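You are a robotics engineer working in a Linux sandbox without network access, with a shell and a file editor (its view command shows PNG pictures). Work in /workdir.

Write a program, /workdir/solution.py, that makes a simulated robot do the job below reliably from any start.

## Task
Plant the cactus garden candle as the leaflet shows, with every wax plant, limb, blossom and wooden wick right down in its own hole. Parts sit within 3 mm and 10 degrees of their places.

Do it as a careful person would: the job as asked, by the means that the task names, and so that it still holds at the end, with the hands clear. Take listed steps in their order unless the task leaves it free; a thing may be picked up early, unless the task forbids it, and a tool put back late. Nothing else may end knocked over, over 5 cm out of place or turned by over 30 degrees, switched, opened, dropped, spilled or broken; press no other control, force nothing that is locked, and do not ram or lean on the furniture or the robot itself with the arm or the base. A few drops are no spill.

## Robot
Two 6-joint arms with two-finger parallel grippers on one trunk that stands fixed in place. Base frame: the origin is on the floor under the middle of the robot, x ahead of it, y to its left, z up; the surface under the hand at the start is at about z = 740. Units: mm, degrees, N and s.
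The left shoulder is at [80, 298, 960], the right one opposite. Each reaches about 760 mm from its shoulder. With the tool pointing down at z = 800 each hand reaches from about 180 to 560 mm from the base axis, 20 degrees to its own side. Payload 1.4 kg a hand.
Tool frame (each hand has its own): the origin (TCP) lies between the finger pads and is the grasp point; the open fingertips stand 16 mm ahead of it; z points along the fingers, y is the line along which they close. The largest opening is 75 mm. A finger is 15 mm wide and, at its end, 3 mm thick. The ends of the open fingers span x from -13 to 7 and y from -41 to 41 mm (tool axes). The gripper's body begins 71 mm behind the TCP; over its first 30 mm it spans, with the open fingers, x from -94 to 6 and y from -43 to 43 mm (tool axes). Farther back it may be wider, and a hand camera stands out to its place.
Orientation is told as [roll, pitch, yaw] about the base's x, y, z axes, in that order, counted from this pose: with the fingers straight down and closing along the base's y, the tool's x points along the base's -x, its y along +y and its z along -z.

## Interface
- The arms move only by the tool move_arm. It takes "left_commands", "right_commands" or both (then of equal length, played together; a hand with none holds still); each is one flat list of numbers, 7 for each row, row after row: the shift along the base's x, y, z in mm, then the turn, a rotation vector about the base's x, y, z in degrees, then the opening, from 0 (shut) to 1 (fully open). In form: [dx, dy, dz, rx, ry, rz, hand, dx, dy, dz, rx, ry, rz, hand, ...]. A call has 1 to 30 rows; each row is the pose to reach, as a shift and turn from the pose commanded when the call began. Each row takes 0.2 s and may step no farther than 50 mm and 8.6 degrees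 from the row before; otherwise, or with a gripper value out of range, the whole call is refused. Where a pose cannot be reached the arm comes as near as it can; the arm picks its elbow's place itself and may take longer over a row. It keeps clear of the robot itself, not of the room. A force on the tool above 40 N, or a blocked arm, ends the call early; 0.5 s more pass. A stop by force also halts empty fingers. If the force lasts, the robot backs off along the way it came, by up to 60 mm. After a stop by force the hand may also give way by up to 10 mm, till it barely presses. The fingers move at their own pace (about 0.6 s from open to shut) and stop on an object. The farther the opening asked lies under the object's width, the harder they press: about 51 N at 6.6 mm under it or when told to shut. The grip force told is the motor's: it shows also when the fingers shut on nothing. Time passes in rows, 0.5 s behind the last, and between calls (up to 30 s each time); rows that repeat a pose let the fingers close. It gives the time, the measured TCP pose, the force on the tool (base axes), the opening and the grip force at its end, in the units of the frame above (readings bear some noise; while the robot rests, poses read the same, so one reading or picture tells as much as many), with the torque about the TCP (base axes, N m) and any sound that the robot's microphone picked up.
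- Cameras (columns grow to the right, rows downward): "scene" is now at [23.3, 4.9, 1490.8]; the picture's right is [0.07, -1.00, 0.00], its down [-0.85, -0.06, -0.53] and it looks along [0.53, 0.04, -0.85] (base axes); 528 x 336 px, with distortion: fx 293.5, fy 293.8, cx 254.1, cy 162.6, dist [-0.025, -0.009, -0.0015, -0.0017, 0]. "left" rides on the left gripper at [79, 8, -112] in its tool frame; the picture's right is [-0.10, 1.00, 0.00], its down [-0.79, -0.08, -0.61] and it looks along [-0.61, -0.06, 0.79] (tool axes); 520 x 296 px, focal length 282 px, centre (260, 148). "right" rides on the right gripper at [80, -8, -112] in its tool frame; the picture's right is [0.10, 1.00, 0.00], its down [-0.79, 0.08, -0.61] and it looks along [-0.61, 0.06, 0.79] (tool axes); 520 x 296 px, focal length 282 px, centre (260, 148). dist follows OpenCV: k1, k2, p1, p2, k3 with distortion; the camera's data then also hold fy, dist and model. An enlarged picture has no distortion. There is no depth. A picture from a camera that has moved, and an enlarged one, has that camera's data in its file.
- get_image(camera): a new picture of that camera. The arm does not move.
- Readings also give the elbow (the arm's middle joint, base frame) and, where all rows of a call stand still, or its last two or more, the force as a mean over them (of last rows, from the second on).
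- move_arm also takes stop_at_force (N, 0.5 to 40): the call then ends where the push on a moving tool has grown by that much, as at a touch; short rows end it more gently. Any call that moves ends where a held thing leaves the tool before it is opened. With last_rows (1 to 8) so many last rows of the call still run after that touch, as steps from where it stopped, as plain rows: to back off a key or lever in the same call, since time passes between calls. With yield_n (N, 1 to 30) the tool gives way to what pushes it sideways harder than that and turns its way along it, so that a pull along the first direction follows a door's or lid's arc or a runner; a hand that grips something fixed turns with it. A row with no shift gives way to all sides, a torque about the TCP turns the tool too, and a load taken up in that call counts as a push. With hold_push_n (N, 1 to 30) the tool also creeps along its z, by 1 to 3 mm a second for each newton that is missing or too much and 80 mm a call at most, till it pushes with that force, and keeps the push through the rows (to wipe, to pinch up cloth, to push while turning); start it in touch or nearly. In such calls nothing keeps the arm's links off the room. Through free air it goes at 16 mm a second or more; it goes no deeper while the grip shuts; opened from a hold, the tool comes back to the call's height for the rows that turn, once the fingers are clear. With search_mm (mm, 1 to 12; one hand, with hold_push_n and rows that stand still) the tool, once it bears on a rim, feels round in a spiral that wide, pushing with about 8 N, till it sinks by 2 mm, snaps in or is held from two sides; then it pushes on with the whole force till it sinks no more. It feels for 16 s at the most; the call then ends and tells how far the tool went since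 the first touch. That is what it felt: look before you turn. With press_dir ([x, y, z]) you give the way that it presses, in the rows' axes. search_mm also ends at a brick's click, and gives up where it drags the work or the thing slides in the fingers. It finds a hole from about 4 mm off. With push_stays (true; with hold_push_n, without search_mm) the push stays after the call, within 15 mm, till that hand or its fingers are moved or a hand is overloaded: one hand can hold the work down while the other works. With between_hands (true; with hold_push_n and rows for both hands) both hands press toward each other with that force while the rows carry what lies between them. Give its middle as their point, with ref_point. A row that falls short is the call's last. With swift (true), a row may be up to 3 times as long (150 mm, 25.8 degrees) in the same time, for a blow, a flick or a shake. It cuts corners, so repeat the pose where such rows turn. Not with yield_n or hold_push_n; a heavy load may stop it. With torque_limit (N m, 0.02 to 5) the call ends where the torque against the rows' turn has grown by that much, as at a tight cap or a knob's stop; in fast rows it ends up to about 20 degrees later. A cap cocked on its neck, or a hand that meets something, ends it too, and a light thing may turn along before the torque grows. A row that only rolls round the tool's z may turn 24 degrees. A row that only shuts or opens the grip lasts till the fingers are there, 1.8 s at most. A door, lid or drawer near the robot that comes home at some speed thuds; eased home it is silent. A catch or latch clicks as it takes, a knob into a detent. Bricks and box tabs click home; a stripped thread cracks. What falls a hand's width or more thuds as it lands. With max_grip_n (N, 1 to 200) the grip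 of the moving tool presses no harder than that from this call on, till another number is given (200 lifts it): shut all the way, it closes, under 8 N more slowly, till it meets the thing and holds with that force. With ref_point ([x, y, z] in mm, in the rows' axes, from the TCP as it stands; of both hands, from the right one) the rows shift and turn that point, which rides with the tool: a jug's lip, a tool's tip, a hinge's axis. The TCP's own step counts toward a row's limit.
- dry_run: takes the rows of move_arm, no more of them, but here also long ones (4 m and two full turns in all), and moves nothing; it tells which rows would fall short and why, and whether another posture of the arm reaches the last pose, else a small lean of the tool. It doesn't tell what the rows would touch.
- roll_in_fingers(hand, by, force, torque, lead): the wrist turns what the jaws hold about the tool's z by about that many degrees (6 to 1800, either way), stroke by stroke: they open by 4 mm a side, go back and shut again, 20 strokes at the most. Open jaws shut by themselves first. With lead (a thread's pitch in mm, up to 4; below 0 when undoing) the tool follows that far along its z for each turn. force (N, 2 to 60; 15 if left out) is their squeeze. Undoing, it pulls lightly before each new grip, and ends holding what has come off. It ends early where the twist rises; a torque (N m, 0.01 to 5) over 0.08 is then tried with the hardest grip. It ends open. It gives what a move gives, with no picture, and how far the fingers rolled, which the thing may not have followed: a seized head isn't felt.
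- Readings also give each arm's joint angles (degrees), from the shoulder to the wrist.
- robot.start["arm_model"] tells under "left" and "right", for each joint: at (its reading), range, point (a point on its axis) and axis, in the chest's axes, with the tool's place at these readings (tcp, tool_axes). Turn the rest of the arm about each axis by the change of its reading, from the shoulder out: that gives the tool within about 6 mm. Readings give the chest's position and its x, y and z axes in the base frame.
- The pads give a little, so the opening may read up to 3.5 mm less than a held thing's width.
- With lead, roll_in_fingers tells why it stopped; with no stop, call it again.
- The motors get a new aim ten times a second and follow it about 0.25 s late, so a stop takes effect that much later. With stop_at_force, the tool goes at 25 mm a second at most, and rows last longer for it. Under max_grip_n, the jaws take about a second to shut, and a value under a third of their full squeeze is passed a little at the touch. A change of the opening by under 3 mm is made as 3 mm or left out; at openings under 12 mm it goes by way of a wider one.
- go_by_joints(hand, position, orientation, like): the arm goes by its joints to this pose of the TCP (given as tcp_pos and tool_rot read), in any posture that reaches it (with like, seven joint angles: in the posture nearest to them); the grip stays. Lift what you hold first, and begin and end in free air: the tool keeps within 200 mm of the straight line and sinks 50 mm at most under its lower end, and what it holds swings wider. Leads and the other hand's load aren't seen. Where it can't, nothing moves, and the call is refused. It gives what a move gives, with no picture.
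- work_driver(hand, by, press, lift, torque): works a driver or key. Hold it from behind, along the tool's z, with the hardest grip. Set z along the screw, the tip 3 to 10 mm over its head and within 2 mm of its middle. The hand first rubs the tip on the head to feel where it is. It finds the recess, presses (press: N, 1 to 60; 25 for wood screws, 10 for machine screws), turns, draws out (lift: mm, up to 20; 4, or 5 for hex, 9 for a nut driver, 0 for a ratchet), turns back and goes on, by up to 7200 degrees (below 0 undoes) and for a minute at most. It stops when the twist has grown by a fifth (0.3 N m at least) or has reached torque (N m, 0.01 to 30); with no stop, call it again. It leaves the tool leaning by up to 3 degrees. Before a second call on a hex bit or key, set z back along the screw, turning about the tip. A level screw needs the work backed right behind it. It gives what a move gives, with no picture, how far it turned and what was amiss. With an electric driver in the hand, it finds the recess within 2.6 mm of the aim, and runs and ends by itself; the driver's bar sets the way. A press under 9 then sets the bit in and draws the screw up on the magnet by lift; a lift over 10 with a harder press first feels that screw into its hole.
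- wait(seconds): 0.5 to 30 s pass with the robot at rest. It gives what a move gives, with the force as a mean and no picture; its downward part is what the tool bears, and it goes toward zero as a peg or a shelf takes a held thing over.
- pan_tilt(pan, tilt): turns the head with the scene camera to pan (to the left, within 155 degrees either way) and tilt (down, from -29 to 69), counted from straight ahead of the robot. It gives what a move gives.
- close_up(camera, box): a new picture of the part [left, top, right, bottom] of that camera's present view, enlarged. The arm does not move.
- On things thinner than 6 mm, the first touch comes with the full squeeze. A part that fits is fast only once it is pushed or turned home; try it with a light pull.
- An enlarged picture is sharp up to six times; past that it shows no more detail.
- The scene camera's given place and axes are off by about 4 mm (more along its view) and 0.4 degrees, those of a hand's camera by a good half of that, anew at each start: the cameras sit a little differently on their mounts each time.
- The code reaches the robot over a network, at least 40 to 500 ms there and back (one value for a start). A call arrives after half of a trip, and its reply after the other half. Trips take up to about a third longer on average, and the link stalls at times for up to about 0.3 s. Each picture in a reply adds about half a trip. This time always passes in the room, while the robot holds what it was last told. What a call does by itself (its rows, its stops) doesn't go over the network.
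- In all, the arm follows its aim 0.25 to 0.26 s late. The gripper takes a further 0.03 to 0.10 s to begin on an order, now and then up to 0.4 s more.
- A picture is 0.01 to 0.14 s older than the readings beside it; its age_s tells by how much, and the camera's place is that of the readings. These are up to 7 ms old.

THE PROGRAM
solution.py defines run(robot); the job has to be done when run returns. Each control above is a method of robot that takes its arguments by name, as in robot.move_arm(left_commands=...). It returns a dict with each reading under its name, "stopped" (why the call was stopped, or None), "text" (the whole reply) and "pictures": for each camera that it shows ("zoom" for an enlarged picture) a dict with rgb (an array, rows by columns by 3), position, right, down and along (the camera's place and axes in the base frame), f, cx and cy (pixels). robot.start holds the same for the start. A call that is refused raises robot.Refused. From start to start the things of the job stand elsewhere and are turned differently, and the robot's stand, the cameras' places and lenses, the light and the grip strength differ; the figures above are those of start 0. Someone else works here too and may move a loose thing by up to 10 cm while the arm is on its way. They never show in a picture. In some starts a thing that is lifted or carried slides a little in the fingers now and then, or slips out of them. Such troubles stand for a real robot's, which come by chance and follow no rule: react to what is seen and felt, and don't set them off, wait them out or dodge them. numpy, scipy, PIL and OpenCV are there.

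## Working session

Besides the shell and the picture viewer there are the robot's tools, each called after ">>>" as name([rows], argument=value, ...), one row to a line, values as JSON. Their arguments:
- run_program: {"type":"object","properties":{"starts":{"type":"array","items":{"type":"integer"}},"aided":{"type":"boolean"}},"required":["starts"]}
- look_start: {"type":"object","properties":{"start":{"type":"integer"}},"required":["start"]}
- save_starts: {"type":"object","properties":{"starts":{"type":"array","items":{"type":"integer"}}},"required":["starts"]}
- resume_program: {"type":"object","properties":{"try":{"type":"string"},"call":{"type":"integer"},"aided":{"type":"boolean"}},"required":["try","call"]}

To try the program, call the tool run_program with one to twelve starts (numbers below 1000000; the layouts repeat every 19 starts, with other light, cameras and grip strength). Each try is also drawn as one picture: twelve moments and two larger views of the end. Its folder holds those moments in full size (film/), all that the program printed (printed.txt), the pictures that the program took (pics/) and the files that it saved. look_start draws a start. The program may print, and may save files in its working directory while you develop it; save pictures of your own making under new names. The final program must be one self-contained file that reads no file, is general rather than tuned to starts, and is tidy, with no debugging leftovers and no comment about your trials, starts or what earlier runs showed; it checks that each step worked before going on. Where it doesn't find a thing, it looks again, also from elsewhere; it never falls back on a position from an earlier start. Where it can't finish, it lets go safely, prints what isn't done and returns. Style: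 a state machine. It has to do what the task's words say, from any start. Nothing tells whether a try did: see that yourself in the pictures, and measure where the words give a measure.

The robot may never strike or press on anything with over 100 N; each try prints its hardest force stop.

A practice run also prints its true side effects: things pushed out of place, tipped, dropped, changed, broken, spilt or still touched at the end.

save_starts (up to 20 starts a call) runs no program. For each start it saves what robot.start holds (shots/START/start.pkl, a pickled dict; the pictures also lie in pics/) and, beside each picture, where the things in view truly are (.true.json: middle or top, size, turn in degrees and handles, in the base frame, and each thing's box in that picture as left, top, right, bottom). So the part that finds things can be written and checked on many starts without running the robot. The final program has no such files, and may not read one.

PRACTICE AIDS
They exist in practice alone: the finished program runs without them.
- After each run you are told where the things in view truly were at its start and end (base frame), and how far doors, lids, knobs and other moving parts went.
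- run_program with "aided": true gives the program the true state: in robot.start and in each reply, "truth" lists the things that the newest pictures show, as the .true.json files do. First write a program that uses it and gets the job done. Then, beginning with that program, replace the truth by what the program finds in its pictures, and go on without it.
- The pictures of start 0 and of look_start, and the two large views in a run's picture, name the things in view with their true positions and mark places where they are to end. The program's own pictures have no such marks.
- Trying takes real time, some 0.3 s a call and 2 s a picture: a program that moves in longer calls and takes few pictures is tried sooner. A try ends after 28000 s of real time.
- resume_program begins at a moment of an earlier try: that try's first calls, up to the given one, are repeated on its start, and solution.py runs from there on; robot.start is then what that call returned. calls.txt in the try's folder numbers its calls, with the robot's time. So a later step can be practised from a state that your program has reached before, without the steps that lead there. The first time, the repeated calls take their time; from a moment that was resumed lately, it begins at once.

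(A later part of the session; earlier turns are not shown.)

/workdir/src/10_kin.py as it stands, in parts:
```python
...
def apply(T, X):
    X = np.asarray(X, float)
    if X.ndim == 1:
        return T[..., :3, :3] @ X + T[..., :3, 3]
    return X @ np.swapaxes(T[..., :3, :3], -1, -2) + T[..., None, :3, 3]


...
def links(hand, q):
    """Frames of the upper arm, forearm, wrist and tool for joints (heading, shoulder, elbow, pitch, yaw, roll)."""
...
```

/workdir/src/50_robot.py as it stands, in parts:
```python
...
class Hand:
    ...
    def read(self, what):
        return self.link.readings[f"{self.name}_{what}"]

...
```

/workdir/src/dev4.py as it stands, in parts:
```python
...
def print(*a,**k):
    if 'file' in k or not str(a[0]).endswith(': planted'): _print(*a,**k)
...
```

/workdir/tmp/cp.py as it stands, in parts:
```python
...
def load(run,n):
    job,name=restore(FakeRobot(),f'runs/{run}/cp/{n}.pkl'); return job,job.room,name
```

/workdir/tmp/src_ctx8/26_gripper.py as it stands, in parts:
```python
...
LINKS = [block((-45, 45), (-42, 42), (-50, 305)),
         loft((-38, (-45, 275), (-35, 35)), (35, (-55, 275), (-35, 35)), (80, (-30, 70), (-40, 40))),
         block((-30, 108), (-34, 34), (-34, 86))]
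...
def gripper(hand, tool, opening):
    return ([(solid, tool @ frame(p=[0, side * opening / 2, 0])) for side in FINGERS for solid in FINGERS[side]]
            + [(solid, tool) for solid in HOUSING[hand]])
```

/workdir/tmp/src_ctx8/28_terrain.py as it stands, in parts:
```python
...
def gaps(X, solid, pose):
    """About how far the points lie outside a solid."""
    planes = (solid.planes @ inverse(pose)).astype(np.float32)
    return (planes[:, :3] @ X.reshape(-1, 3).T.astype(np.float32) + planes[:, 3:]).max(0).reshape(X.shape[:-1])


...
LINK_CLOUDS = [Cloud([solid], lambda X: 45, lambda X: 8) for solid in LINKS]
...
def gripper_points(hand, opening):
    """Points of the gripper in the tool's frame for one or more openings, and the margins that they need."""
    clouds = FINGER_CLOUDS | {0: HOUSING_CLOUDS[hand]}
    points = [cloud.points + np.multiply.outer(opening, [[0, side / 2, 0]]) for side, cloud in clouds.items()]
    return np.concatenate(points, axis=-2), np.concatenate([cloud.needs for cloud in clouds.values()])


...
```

```bash
cd /workdir; cat tmp/d1.py; export OMP_NUM_THREADS=1; python3 tmp/d1.py 034 | head -80; cat tmp/ins.py tmp/st.py
```

```text
import pickle,glob,sys,numpy as np,collections
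np.set_printoptions(precision=1,suppress=True,linewidth=200)
D=[dict(r,run=f.split('/')[1][-2:]) for f in sorted(glob.glob(f'runs/{sys.argv[1]}*/data.pkl')) for r in pickle.load(open(f,'rb'))]
for kind,peg in (('wick',11),('small pad',9)):
    R=[r for r in D if r['kind']==kind]
    for r in R:
        r['ok']=abs(r['end'][2])<2.5 and np.linalg.norm(r['end'][:2])<4.5; r['n']=len(r['steps']) if r['ok'] else 0
        r['slip']=r['end'][2]<-2.5
    print(kind,len(R))
    print(' hover err',np.std([r['hover']-r['d'] for r in R],0),'mean',np.mean([r['hover']-r['d'] for r in R],0),' land-hover mean',np.mean([r['land']-r['hover'] for r in R],0),'sd',np.std([r['land']-r['hover'] for r in R],0))
    for name in sorted({r['name'] for r in R}):
        for lo,hi in ((0,0.01),(0.01,1.8),(1.8,4)):
            S=[r for r in R if r['name']==name and lo<=np.linalg.norm(r['d'])<hi]; c=collections.Counter(r['n'] for r in S)
            print('  ',name,(lo,hi),len(S),[c[k] for k in (1,2,3,4)],'fail',c[0],'slip',sum(r['slip'] for r in S))
    print('  seated offsets',np.mean([r['end'] for r in R if r['ok']],0),np.std([r['end'] for r in R if r['ok']],0),'home presses',collections.Counter(len(r['home']) for r in R if r['ok']))
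    for run in sorted({r['run'] for r in R}):
        S=[r for r in R if r['run']==run]; K=[r['end'] for r in S if r['ok']]
        print('   ',run,len(S),'ok',len(K),'slip',sum(r['slip'] for r in S),np.mean(K,0),np.std(K,0),S[0]['q'])
if len(sys.argv)>2:
    f=lambda v:'('+','.join('%.1f'%x for x in v)+')'
    for r in D:
        if eval(sys.argv[2]): print(r['run'],r['name'],r['k'],f(r['d'][:2]),'L',f(r['land']),' '.join(map(f,r['steps'])),'H',' '.join(map(f,r['home'])),'E',f(r['end']))
wick 210
 hover err [0.6 0.5 1.3] mean [-0.1 -0.  13.7]  land-hover mean [ 0.4  0.1 -2.8] sd [0.8 0.7 1.6]
   A (0, 0.01) 21 [3, 15, 0, 1] fail 2 slip 0
   A (0.01, 1.8) 19 [1, 11, 2, 1] fail 4 slip 0
   A (1.8, 4) 18 [0, 3, 3, 4] fail 8 slip 0
   B (0, 0.01) 29 [17, 6, 2, 3] fail 1 slip 0
   B (0.01, 1.8) 19 [6, 10, 2, 1] fail 0 slip 0
   B (1.8, 4) 32 [4, 17, 3, 0] fail 8 slip 0
   C (0, 0.01) 22 [8, 10, 0, 0] fail 4 slip 0
   C (0.01, 1.8) 25 [10, 8, 0, 2] fail 5 slip 0
   C (1.8, 4) 25 [0, 2, 0, 2] fail 21 slip 0
  seated offsets [-0.1  0.1  1.1] [0.6 0.8 0.5] home presses Counter({1: 133, 2: 21, 3: 3})
    t1 49 ok 38 slip 0 [-0.2 -0.   1.4] [0.6 0.7 0.3] [ 30.7  59.6  60.4  18.  -20.2  26.1]
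    t3 32 ok 23 slip 0 [ 0.6 -0.1  1.2] [0.5 0.6 0.5] [ 26.   65.   44.9  39.6 -16.8  23.4]
    t5 42 ok 30 slip 0 [-0.4  0.2  0.7] [0.4 0.7 0.5] [ -8.7  58.9  55.2  56.  -42.1  74.2]
    t7 48 ok 40 slip 0 [ 0.1 -0.1  1.1] [0.6 0.6 0.4] [-29.1  54.3  64.1  37.9 -30.3  47.3]
    t9 39 ok 26 slip 0 [-0.2  0.9  0.8] [0.5 0.7 0.3] [ 31.7  65.4  43.   53.   28.1 -53.1]
small pad 205
 hover err [0.5 0.6 1.4] mean [-0.  -0.  12.2]  land-hover mean [ 0.4 -0.1 -3.9] sd [0.9 0.7 2.2]
   A (0, 0.01) 21 [18, 1, 0, 0] fail 2 slip 0
   A (0.01, 1.8) 11 [7, 0, 1, 0] fail 3 slip 0
   A (1.8, 4) 23 [13, 2, 2, 1] fail 5 slip 0
   B (0, 0.01) 18 [11, 1, 2, 2] fail 2 slip 0
   B (0.01, 1.8) 18 [8, 3, 2, 0] fail 5 slip 0
   B (1.8, 4) 25 [7, 8, 2, 5] fail 3 slip 0
   C (0, 0.01) 30 [22, 2, 0, 0] fail 6 slip 0
   C (0.01, 1.8) 27 [17, 1, 2, 0] fail 7 slip 0
   C (1.8, 4) 32 [13, 1, 0, 2] fail 16 slip 3
  seated offsets [ 0.3 -0.7  1.3] [0.7 0.9 0.8] home presses Counter({1: 120, 2: 22, 3: 14})
    t0 43 ok 19 slip 1 [ 0.6 -1.6  1.9] [0.6 0.9 0.4] [-42.1  60.3  49.3  27.1  39.5 -21.2]
    t2 48 ok 41 slip 1 [-0.1 -0.4  0.8] [0.6 0.6 0.6] [-45.6  54.8  60.6  26.8  44.3 -16.5]
    t4 48 ok 43 slip 0 [ 0.2 -0.8  0.6] [0.5 0.5 0.5] [  8.3  51.9  52.6  70.8  28.9 -82.6]
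    t6 48 ok 40 slip 0 [ 0.6 -0.8  2. ] [0.7 1.1 0.4] [-40.3  65.1  53.1   0.8  43.4  -4. ]
    t8 18 ok 13 slip 1 [0.4 0.4 1.8] [1.1 0.8 0.4] [18.9 37.9 89.8  7.5 -8.6 20.3]
import sys,re,glob
def episodes(run):
    L=open(f'runs/{run}/trace.txt').read().split('\n'); out=[]; cur=None
    for l in L:
        if l.startswith('line_up'): cur=[l]; out.append(cur)
        elif cur is not None:
            if re.match(r'(take_stock|recover|plan_on|check_hold)',l): cur=None
            else: cur.append(l)
    return out
def brief(e):
    s=[]
    for l in e:
        l=l.strip()
        if l.startswith('line_up'): s.append(re.sub(r'line_up (@\d+).*lean (\d+) to (.*)',r'\1 L\2',l))
        elif l.startswith('refit'): 
            m=re.match(r'refit(#\d+) (.*) (True|False) agree (\S+) clash (\S+) spill (\S+) moved (\[.*?\]) (\[.*?\]) (.*)',l)
            if m: s.append('%s%s a%s %s%s %s'%(m[1],'' if m[3]=='True' else 'X',m[4][1:],re.sub(r'\s+',',',m[7].replace('[ ','[')),re.sub(r'\s+',',',re.sub(r'\.\d*','',m[8]).replace('[ ','[')),''.join(a if float(b)<1 else a.upper() for a,b in re.findall(r'(\w)\((\S+?)\)',m[9]))))
        elif l.startswith('press'): s.append('p'+re.sub(r'\s+',',',re.search(r'at \[\s*(.*?)\]',l)[1]))
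        elif l.startswith('TROUBLE'): s.append('!!')
    return ' '.join(s)
if __name__=='__main__':
    for run in sorted(glob.glob('runs/'+sys.argv[1]+'*')):
        run=run[5:]
        for e in episodes(run):
            t='\n'.join(e); names=re.findall(r'refit#\d+ (.*?) (?:True|False)',t)
            if names and re.search(sys.argv[2],names[-1]) and (len(sys.argv)>3 or 'TROUBLE' in t): print(run[-2:],names[-1].split()[0 if 'ros' in names[-1] or 'blos' in names[-1] else -1],brief(e))
import sys,re,glob,collections,numpy as np
exec(open('tmp/ins.py').read().split("if __name__")[0])
S=collections.defaultdict(list)
for run in sorted(sum([glob.glob('runs/'+a+'*') for a in sys.argv[1:]],[])):
    for e in episodes(run[5:]):
        t='\n'.join(e); names=re.findall(r'refit#\d+ (.*?) (?:True|False)',t)
        P=[(float(f),np.array(p.split(),float)) for f,p in re.findall(r'press (\S+) \S+ part at \[(.*?)\]',t)]
        P=[p for f,p in P if f!=0.5]
        if not P: continue
        n=names[-1]; n='white' if 'white' in n else 'rosette' if 'ros' in n else n.split(' ',1)[1]
        ok=abs(P[-1][2])<2.5 and np.linalg.norm(P[-1][:2])<5
        S[n].append((len(P) if ok else 0,P[-1][:2],len(re.findall('creep',t))))
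for n,v in S.items():
    c=collections.Counter(k for k,_,_ in v); off=np.array([o for k,o,_ in v if k])
    print('%-13s n=%2d'%(n,len(v)),'presses',[c[k] for k in (1,2,3,4,5,6)],'fail',c[0],'off mean',off.mean(0).round(1),'sd',off.std(0).round(1),'creeps %.1f'%np.mean([k for _,_,k in v]))
```

```bash
cd /workdir; ls runs | grep 034; grep -n -B3 -A3 "TROUBLE" runs/034_start0/trace.txt | cut -c1-220 | head -120
```

```text
034_start0
034_start1
034_start2
034_start3
034_start4
034_start5
034_start6
034_start7
034_start8
034_start9
84-    press 0.8 2.5 part at [ 0.6 -1.5  7.5] F [4.7, -5.8, 0.2]
85-   !! ['left hand out of reach, approached as far as the arm can: row 18 (row 18: the arm would meet the other arm; short by 6.0 mm and 1.0 degrees)']
86-    anchor left 34.7
87:   TROUBLE the left arm did not get through: out of reach
88-recover @369 t431 cpu69 
89-check_hold @372 t438 cpu69 
90-   refit#13 lime small pad True agree 0.22 clash 0.01 spill 0.00 moved [ 2.6 -2.6  2.2] [-0.2 -2.8 -0.2] l(1.0)[-0.8  0.4]
--
102-   refit#18 lime large pad True agree 0.84 clash 0.00 spill 0.00 moved [ 0.  -0.   0.1] [-0.   0.1  0.3] l(0.4)[-0.1 -0. ] r(0.3)[-0.1  0.1] r(0.4)[-0.   0.1]
103-   refit#19 lime small pad True agree 0.30 clash 0.01 spill 0.00 moved [ 0.3 -0.  -0.8] [-5.8 -2.5 -0.9] l(0.3)[0.4 0.2] r(0.3)[0.2 0.1] r(0.3)[0.2 0.1]
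104-insert @400 t454 cpu71 
105:   TROUBLE the left arm does not reach there
106-recover @400 t454 cpu71 
107-check_hold @401 t456 cpu71 
108-   refit#20 lime small pad True agree 0.38 clash 0.00 spill 0.00 moved [ 2.4 -0.4 -0.6] [-3.  -1.  -2.2] l(0.3)[ 0.1 -0. ]
--
455-line_up @911 t1722 cpu94 cost 0.6 lean 71 to [  31. -107.  836.]
456-    l creep [-0.3  1.2 -1.8] gap  F [-0.4, 1.1, 0.5]
457-   refit#67 lime large pad False agree 0.03 clash 0.48 spill 0.00 moved [0.1 0.2 0.3] [-1.1  0.1 -4.9] l(2.0)[ 1.1 -6.9] r(0.4)[0.5 0.7]
458:   TROUBLE the lime large pad is not seen
459-recover @921 t1728 cpu95 
460-check_hold @922 t1730 cpu95 
461-   refit#68 lime small pad True agree 0.43 clash 0.00 spill 0.00 moved [ 0.4  0.  -0.1] [2.9 4.1 2.5] l(2.0)[0.8 1.1] r(0.4)[-0.1 -0.1]
--
463-line_up @924 t1730 cpu95 cost 4.9 lean 97 to [  31. -107.  836.]
464-    l creep [-1.2  0.1 -1. ] gap  F [-0.5, 1.5, 0.6]
465-   refit#69 lime large pad False agree 0.05 clash 0.51 spill 0.02 moved [-0.2  0.2 -0. ] [ 1.6 -2.1 10.1] l(2.0)[ 2.9 -5.6] r(0.5)[0.4 0.2]
466:   TROUBLE the lime large pad is not seen
467-recover @935 t1742 cpu95 
468-check_hold @936 t1744 cpu95 
469-   refit#70 lime small pad True agree 0.28 clash 0.00 spill 0.05 moved [-0.4 -0.1  2.9] [-1.1 -1.7 -0.2] l(2.0)[-1.1 -1. ] r(0.4)[0.2 0. ]
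--
471-line_up @938 t1744 cpu96 cost 4.4 lean 96 to [  31. -107.  836.]
472-    l creep [0.2 1.3 0. ] gap  F [-2.9, 4.8, 0.5]
473-   refit#71 lime large pad False agree 0.06 clash 0.54 spill 0.03 moved [-0.3  0.  -0.1] [ 3.6 -2.  10.9] l(2.0)[-0.8 -1.6] r(0.5)[0.3 0.2]
474:   TROUBLE the lime large pad is not seen
475-recover @944 t1748 cpu96 
476-set_down @945 t1750 cpu96 
477-    l creep [1.8 0.6 2.4] gap  F [0.6, 1.3, 1.7]
--
484-   refit#72 lime large pad True agree 0.90 clash 0.00 spill 0.00 moved [ 0.6 -1.2  0.3] [-0.3  1.2 -0.6] l(0.4)[-0.   0.1]
485-   !! ['left hand out of reach, approached as far as the arm can: row 4 (row 4: the arm would meet the other arm; short by 6.0 mm and 0.0 degrees)']
486-    anchor left 9.7
487:   TROUBLE the left arm did not get through: out of reach
488-recover @995 t1804 cpu101 
489-take_stock @996 t1806 cpu101 
490-choose @1004 t1817 cpu103 
--
501-hand_over @1017 t1842 cpu105 cost 9.0 w 14
502-    r creep [-0.3  1.5  2.6] gap  F [4.1, -2.6, -1.2]
503-   refit#75 lime large pad True agree 0.45 clash 0.00 spill 0.04 moved [ 2.4 -1.7 -3.2] [-5.2  9.3 -7.2] l(0.4)[0.3 0.4] r(0.4)[0.2 0.1]
504:   TROUBLE it is not seen before the fingers
```

```bash
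cd /workdir; sed -n 425,458p runs/034_start0/trace.txt | cut -c1-200; cat tmp/f.py; python3 tmp/f.py 034_start0 67
```

```text
    press 1.5 2 part at [ 0.9 -2.7  2.2] F [-1.2, 1.3, 1.7]
    press 2.5 3 part at [ 0.2 -2.8  1.4] F [-1.5, 4.0, 4.9]
    press 0.3 0 part at [ 0.6 -3.   3. ] F [1.1, -2.6, -0.2]
    l creep [-0.7  1.1 -0.3] gap  F [-0.3, 0.5, 1.0]
    l creep [-0.2 -0.3 -2.3] gap  F [0.2, 0.5, 0.6]
    press 2.5 0 part at [-0.4 -0.1  4. ] F [-0.8, 0.8, 1.0]
    press 1.5 0 part at [ 1.8 -2.3  2.8] F [1.0, -2.1, 1.1]
    press 1.5 2 part at [ 0.8 -2.   2.5] F [-0.7, 0.3, 1.7]
    press 2.5 3 part at [ 0.8 -3.   1.8] F [1.4, -1.8, 1.7]
    press 0.3 0 part at [ 0.3 -2.6  3.2] F [0.5, -1.0, -0.1]
line_up @876 t1654 cpu93 cost 0.6 lean 71 to [  32. -107.  836.]
    l creep [-1.  -1.  -0.1] gap  F [-2.0, 3.4, 2.1]
   refit#64 lime large pad True agree 0.68 clash 0.00 spill 0.02 moved [-0.6 -0.1 -0. ] [-0.1 -0.4 -0.4] l(2.0)[ 1.5 -1.5] r(0.4)[1.1 0.5]
   refit#65 lime large pad True agree 0.72 clash 0.00 spill 0.00 moved [-0.5 -0.  -0.2] [-0.1  0.9 -0.8] l(0.4)[ 0.4 -0.1] r(0.3)[0.3 0. ] r(0.4)[-0.7 -0.4]
   refit#66 lime small pad True agree 0.39 clash 0.00 spill 0.01 moved [-2.1  0.9 -2.7] [ 1.1 -0.3  1.8] l(0.3)[-0.   0.6] r(0.3)[-0.1  0.1] r(0.3)[ 0.1 -0.7]
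insert @891 t1668 cpu94 
    l creep [ 0.   0.8 -1.7] gap  F [-1.0, 0.2, 1.1]
    press 1.5 0 part at [-0.3 -0.3  3.6] F [-0.6, 0.5, 0.6]
    press 1.5 0 part at [ 0.3 -2.   0.9] F [-1.6, 0.4, 1.5]
    press 0.3 0 part at [ 0.4 -2.5  1.6] F [1.4, -2.3, -0.2]
    l creep [ 0.  -0.3  0.3] gap  F [-0.7, -0.4, 0.1]
    press 2.5 0 part at [-0.3 -2.4  8.5] F [0.0, -1.1, 0.8]
    press 2.5 2.5 part at [-1.3 -3.3  7.9] F [-2.4, 5.2, 4.4]
    press 2.5 4 part at [ 0.  -2.1  8.1] F [2.1, -3.3, -0.4]
    press 2.5 5.5 part at [-0.7 -1.7  6.7] F [-1.0, 2.0, 2.4]
    press 0.3 0 part at [-0.3 -2.9  7.6] F [-1.2, 1.3, 1.9]
    l creep [-0.   0.4 -0.8] gap  F [-1.0, 0.2, 1.0]
    press 2.5 0 part at [-2.6  3.  -5.5] F [1.2, -1.8, -0.6]
    press 1.5 0 part at [-1.6  1.4 -4.9] F [-0.7, -0.5, 1.0]
    press 0.3 0 part at [-0.  -0.5 -2.6] F [-1.5, 2.1, 1.2]
line_up @911 t1722 cpu94 cost 0.6 lean 71 to [  31. -107.  836.]
    l creep [-0.3  1.2 -1.8] gap  F [-0.4, 1.1, 0.5]
   refit#67 lime large pad False agree 0.03 clash 0.48 spill 0.00 moved [0.1 0.2 0.3] [-1.1  0.1 -4.9] l(2.0)[ 1.1 -6.9] r(0.4)[0.5 0.7]
   TROUBLE the lime large pad is not seen
exec(open('tmp/lib.py').read())
def loadfit(run,k):
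    F=pickle.load(open(f'runs/{run}/fits/{k:03d}.pkl','rb')); V=[]
    for d in F['views']:
        d=dict(d); d['rgb']=cv2.imdecode(d['rgb'],1); v=asview(d); v.robot=list(zip(ROBOT_SOLIDS,v.robot_poses)); V.append(v)
    r=Room.__new__(Room); r.parts=[Part(*e) for e in KIT]; r.hands=[]; r.leaflet=[(LEAFLET[0],F['leaflet'])]
    for p,e in zip(r.parts,F['parts']): p.pose=e[2]
    return F,V,r,r.parts[F['part']]
def show(run,k,n=300,extra=None,rad=None):
    F,V,r,p=loadfit(run,k); ims=[]
    for v,s in zip(V,F['shifts']):
        X=apply(F['after'],MIDDLES[p.kind]); sight=r.sight(v,p.colour,p.middle(),p)
        im=draw(v,[]); im=tint(v,sight,im) if TINT else im
        v.pose=shifted(v.pose,-v.pose[:3,:2]@s)
        im=draw(v,[(s_,F['after']) for s_ in SOLIDS[p.kind]],(0,255,255),im)
        im=crop(im,v,X,rad or SIZES[p.kind]/2+6,n); cv2.putText(im,'%d %s'%(k,str(v.hand)[0]),(3,14),0,0.5,(0,0,255),1); ims.append(im)
    return ims
TINT=True
if __name__=='__main__':
    ims=[]
    for a in sys.argv[2:]:
        if a=='-': TINT=False
        else: ims+=show(sys.argv[1],int(a))
    c=min(len(ims),4); ims+=[np.zeros_like(ims[0])]*(-len(ims)%c)
    cv2.imwrite('tmp/o.png',np.vstack([np.hstack(ims[i:i+c]) for i in range(0,len(ims),c)]))
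```

View /workdir/tmp/o.png

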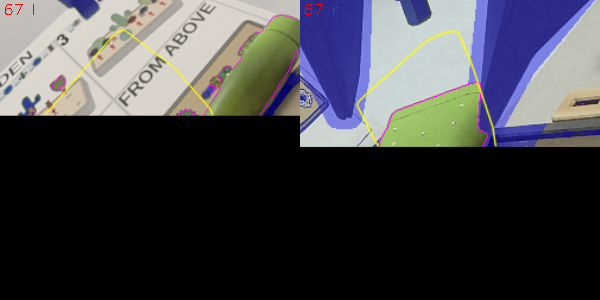

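```bash
cd /workdir; cat tmp/lib.py | head -30; grep -c "meet the other" runs/03[1-4]*/trace.txt | grep -v ":0"; grep -h "meet the other" runs/03[1-4]*/trace.txt | cut -c1-170 | head -20; head -c 1500 runs/034_start0/calls.txt; ls runs/034_start0
```

```text
import pickle,time,sys,glob,re
sys.path.insert(0,'/workdir')
for f in sorted(glob.glob('/workdir/src/[0-9]*.py')): exec(compile(open(f).read(),f,'exec'))
from mont import mont,scatter
np.set_printoptions(precision=2,suppress=True,linewidth=190)
def asview(d):
    v=View.__new__(View); v.cast=0j; v.__dict__.update(d); return v
def loadlog(run):
    L=pickle.load(open(f'/workdir/runs/{run}/log.pkl','rb'))
    for l in L:
        if isinstance(l,dict) and l.get('v'): l['v']=asview(l['v'])
    return L
def rectify(v,F,xr,yr,s=8,grid=5):
    """picture of the plane z=0 of frame F; x right, y up"""
    xs=np.arange(xr[0],xr[1],1/s); ys=np.arange(yr[1],yr[0],-1/s)
    X=np.stack([*np.meshgrid(xs,ys),np.zeros((len(ys),len(xs)))],-1)
    uv=v.project(apply(F,X.reshape(-1,3))).reshape(len(ys),len(xs),2).astype(np.float32)-0.5
    im=cv2.remap(np.ascontiguousarray(v.rgb[...,::-1]),uv,None,cv2.INTER_CUBIC)
    im=(255*(im/255.)**0.7).astype(np.uint8); o=im.copy()
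    for x in range(int(np.ceil(xr[0]/grid))*grid,int(xr[1]),grid):
        c=int((x-xr[0])*s); cv2.line(o,(c,0),(c,len(ys)),(255,0,0),1); cv2.putText(im,str(x),(c+1,10),0,0.35,(0,0,200),1); cv2.putText(o,str(x),(c+1,10),0,0.35,(0,0,200),1)
    for y in range(int(np.ceil(yr[0]/grid))*grid,int(yr[1]),grid):
        r=int((yr[1]-y)*s); cv2.line(o,(0,r),(len(xs),r),(255,0,0),1); cv2.putText(im,str(y),(0,r-1),0,0.35,(0,0,200),1); cv2.putText(o,str(y),(0,r-1),0,0.35,(0,0,200),1)
    return cv2.addWeighted(im,0.7,o,0.3,0)
def draw(v,bodies,col=(0,255,255),im=None,gamma=0.7):
    if im is None: im=np.ascontiguousarray((255*(v.rgb[...,::-1]/255.)**gamma).astype(np.uint8))
    for s,T in bodies:
        uv=v.project(apply(T,s.corners))-0.5
        cv2.polylines(im,[cv2.convexHull((np.clip(uv,-3000,3000)*16).astype(np.int32))],True,col,1,cv2.LINE_AA,4)
    return im
runs/034_start0/trace.txt:2
runs/034_start2/trace.txt:1
runs/034_start3/trace.txt:3
runs/034_start8/trace.txt:4
   !! ['left hand out of reach, approached as far as the arm can: row 18 (row 18: the arm would meet the other arm; short by 6.0 mm and 1.0 degrees)']
   !! ['left hand out of reach, approached as far as the arm can: row 4 (row 4: the arm would meet the other arm; short by 6.0 mm and 0.0 degrees)']
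   !! ['left hand out of reach, approached as far as the arm can: row 20 (row 20: the arm would meet the other arm; short by 4.0 mm and 0.0 degrees)']
   !! ['right hand out of reach, approached as far as the arm can: row 14 (row 14: the arm would meet the other arm; short by 4.0 mm and 1.0 degrees)']
   !! ['right hand out of reach, approached as far as the arm can: row 12 (row 12: the arm would meet the other arm; short by 4.0 mm and 1.0 degrees)']
   !! ['right hand out of reach, approached as far as the arm can: row 12 (row 12: the arm would meet the other arm; short by 5.0 mm and 1.0 degrees)']
   !! ['right hand out of reach, approached as far as the arm can: row 5 (row 5: the arm would meet the other arm; short by 5.0 mm and 0.0 degrees)']
   !! ['right hand out of reach, approached as far as the arm can: row 4 (row 4: the arm would meet the other arm; short by 5.0 mm and 0.0 degrees)']
   !! ['right hand out of reach, approached as far as the arm can: row 6 (row 6: the arm would meet the other arm; short by 4.0 mm and 0.0 degrees)']
   !! ['right hand out of reach, approached as far as the arm can: row 6 (row 6: the arm would meet the other arm; short by 3.0 mm and 0.0 degrees)']
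1 2.2 s move_arm
2 4.3 s move_arm
3 5.5 s pan_tilt
4 5.5 s get_image
5 5.6 s close_up
6 5.9 s close_up
7 6.0 s close_up
8 6.1 s close_up
9 6.3 s close_up
10 6.6 s dry_run
11 10.6 s move_arm
12 10.7 s get_image
13 10.8 s close_up
14 10.9 s dry_run
15 13.4 s move_arm
16 13.5 s get_image
17 13.6 s close_up
18 13.7 s dry_run
19 15.7 s move_arm
20 15.8 s get_image
21 15.9 s close_up
22 16.0 s dry_run
23 17.9 s move_arm
24 18.0 s get_image
25 18.1 s close_up
26 18.3 s dry_run
27 22.2 s move_arm
28 22.3 s get_image
29 22.4 s dry_run
30 24.6 s move_arm
31 24.7 s get_image
32 24.7 s get_image
33 24.9 s dry_run
34 27.1 s move_arm
35 27.1 s get_image
36 27.3 s dry_run
37 33.5 s move_arm
38 33.6 s get_image
39 33.7 s dry_run
40 35.5 s move_arm
41 35.5 s get_image
42 35.8 s dry_run
43 37.9 s move_arm
44 38.0 s get_image
45 38.1 s dry_run
46 41.5 s move_arm
47 41.7 s dry_run
48 44.6 s move_arm
49 44.7 s get_image
50 44.9 s close_up
51 45.0 s dry_run
52 46.8 s move_arm
53 46.8 s get_image
54 46.9 s close_up
55 47.1 s dry_run
56 48.9 s move_arm
57 48.9 s get_image
58 49.0 s close_up
59 49.1 s dry_run
60 51.7 s move_arm
61 51.8 s get_image
62 51.9 s close_up
63 52.1 s dry_run
64 53.9 s move_arm
65 53.9 s get_image
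66 54.1 s dry_run
67 56.2 s move_arm
68 56.3 s get_image
69 56.4 s dry_run
70 61.1 s move_arm
71 61.2 s get_image
72 61.3 s get_image
73 61.4 s dry_run
74 63.6 s move_arm
75 63.7 s get_image
76 63.8 s dry_run
77 66.0 s move_arm
78 66.0 s get_image
79 66.1 s get_image
80 66.3 s dry_rcalls.txt
cp
data.pkl
film
film.png
fits
k.pkl
pics
printed.txt
solution.py
trace.txt
```

```bash
cd /workdir; cat > tmp/c1.py <<'E'
exec(open('tmp/lib.py').read())
# clearance between the arms at the times of "would meet": taken from the checkpoint-free joint log
def cloud(name,q):
    F=links(name,q); P,_=gripper_points(name,20.)
    return [apply(T,c.points) for T,c in zip(F,LINK_CLOUDS)]+[apply(F[-1],P)], list(zip(LINKS,F))+gripper(name,F[-1],20.)
for run in sorted(glob.glob('runs/034*')+glob.glob('runs/031*')):
    K=pickle.load(open(run+'/k.pkl','rb')); cur={}; out=[]
    for n,(name,aim,q,*_) in enumerate(K):
        cur[name]=q
        if len(cur)==2:
            (A,bodyA),(B,bodyB)=cloud('left',cur['left']),cloud('right',cur['right'])
            best=min([(gaps(X,s,T).min(),i,j) for Xs,body in((A,bodyB),(B,bodyA)) for i,X in enumerate(Xs) for j,(s,T) in enumerate(body)])
            tcp=np.linalg.norm(links('left',cur['left'])[-1][:3,3]-links('right',cur['right'])[-1][:3,3])
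            out.append((round(best[0]),best[1],best[2],round(tcp),n))
    far=[o for o in out if o[3]>60]
    print(run,sorted(far)[:6],'n<25:',sum(o[0]<25 for o in far),len(far))
E
export OMP_NUM_THREADS=1; python3 tmp/c1.py
```

```text
runs/031_start20 [(8, 3, 8, 67, 300), (10, 3, 9, 77, 291), (11, 3, 9, 86, 296), (11, 3, 9, 88, 297), (11, 3, 9, 88, 298), (11, 3, 9, 88, 299)] n<25: 18 770
runs/031_start22 [(6, 3, 2, 131, 170), (6, 3, 2, 132, 173), (7, 3, 2, 131, 171), (8, 3, 2, 132, 172), (9, 3, 2, 133, 169), (10, 1, 2, 131, 351)] n<25: 43 500
runs/031_start24 [(11, 1, 2, 141, 39), (12, 3, 11, 166, 189), (21, 3, 3, 61, 225), (21, 3, 6, 64, 452), (21, 3, 9, 127, 308), (21, 3, 12, 171, 190)] n<25: 13 481
runs/031_start25 [(0, 3, 2, 119, 361), (1, 3, 2, 121, 363), (2, 3, 2, 122, 364), (3, 3, 2, 120, 362), (7, 3, 1, 315, 720), (10, 3, 8, 107, 365)] n<25: 63 784
runs/031_start29 [(2, 3, 11, 174, 281), (10, 2, 1, 148, 397), (10, 2, 1, 148, 398), (11, 2, 1, 148, 399), (11, 3, 11, 177, 280), (12, 3, 11, 145, 29)] n<25: 38 515
runs/031_start31 [(0, 2, 0, 138, 318), (0, 2, 0, 139, 319), (0, 2, 0, 143, 321), (0, 2, 0, 143, 322), (0, 2, 0, 143, 323), (0, 2, 0, 144, 320)] n<25: 68 608
runs/031_start32 [(-2, 3, 3, 73, 303), (-1, 3, 2, 64, 499), (0, 3, 9, 129, 364), (3, 3, 11, 135, 450), (3, 3, 11, 135, 452), (3, 3, 11, 136, 451)] n<25: 102 682
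runs/031_start34 [(8, 3, 5, 122, 394), (8, 3, 5, 123, 395), (9, 3, 5, 122, 393), (9, 3, 5, 126, 397), (9, 3, 5, 127, 398), (10, 2, 2, 166, 73)] n<25: 49 523
runs/034_start0 [(4, 2, 11, 182, 148), (9, 3, 2, 189, 47), (9, 3, 5, 128, 454), (10, 2, 5, 189, 215), (11, 2, 5, 190, 197), (11, 2, 5, 190, 204)] n<25: 146 529
runs/034_start1 [(15, 2, 5, 134, 209), (15, 2, 5, 135, 210), (16, 2, 5, 136, 211), (17, 2, 5, 132, 208), (17, 2, 9, 130, 207), (18, 2, 9, 130, 206)] n<25: 124 490
runs/034_start2 [(-5, 3, 9, 120, 104), (-3, 3, 8, 123, 103), (3, 2, 8, 199, 203), (5, 2, 9, 123, 199), (5, 3, 8, 125, 81), (5, 3, 9, 121, 95)] n<25: 141 609
runs/034_start3 [(1, 2, 5, 133, 337), (1, 2, 5, 133, 338), (2, 2, 5, 133, 335), (2, 2, 5, 133, 336), (2, 2, 5, 134, 339), (3, 2, 5, 127, 195)] n<25: 151 452
runs/034_start4 [(4, 3, 9, 61, 76), (4, 3, 9, 61, 77), (5, 3, 9, 61, 75), (8, 3, 11, 135, 32), (18, 3, 0, 183, 53), (19, 3, 11, 156, 34)] n<25: 113 493
runs/034_start5 [(9, 3, 5, 66, 137), (9, 3, 5, 68, 122), (9, 3, 9, 66, 121), (9, 3, 9, 68, 138), (9, 3, 9, 68, 363), (10, 3, 5, 69, 125)] n<25: 233 447
runs/034_start6 [(11, 3, 10, 196, 84), (11, 3, 10, 202, 85), (15, 3, 2, 193, 212), (16, 3, 2, 193, 211), (16, 3, 2, 193, 265), (16, 3, 2, 197, 223)] n<25: 112 519
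runs/034_start7 [(6, 3, 5, 64, 222), (6, 3, 5, 65, 474), (6, 3, 5, 65, 483), (6, 3, 5, 66, 223), (6, 3, 9, 66, 459), (7, 3, 5, 63, 112)] n<25: 205 483
runs/034_start8 [(6, 3, 2, 227, 264), (7, 3, 2, 227, 268), (8, 3, 2, 181, 61), (8, 3, 2, 228, 266), (8, 3, 2, 229, 270), (9, 3, 2, 182, 60)] n<25: 34 260
runs/034_start9 [(6, 3, 2, 141, 51), (9, 2, 9, 141, 41), (11, 3, 2, 201, 54), (11, 3, 2, 202, 55), (23, 3, 2, 184, 38), (24, 3, 2, 261, 50)] n<25: 6 447
```

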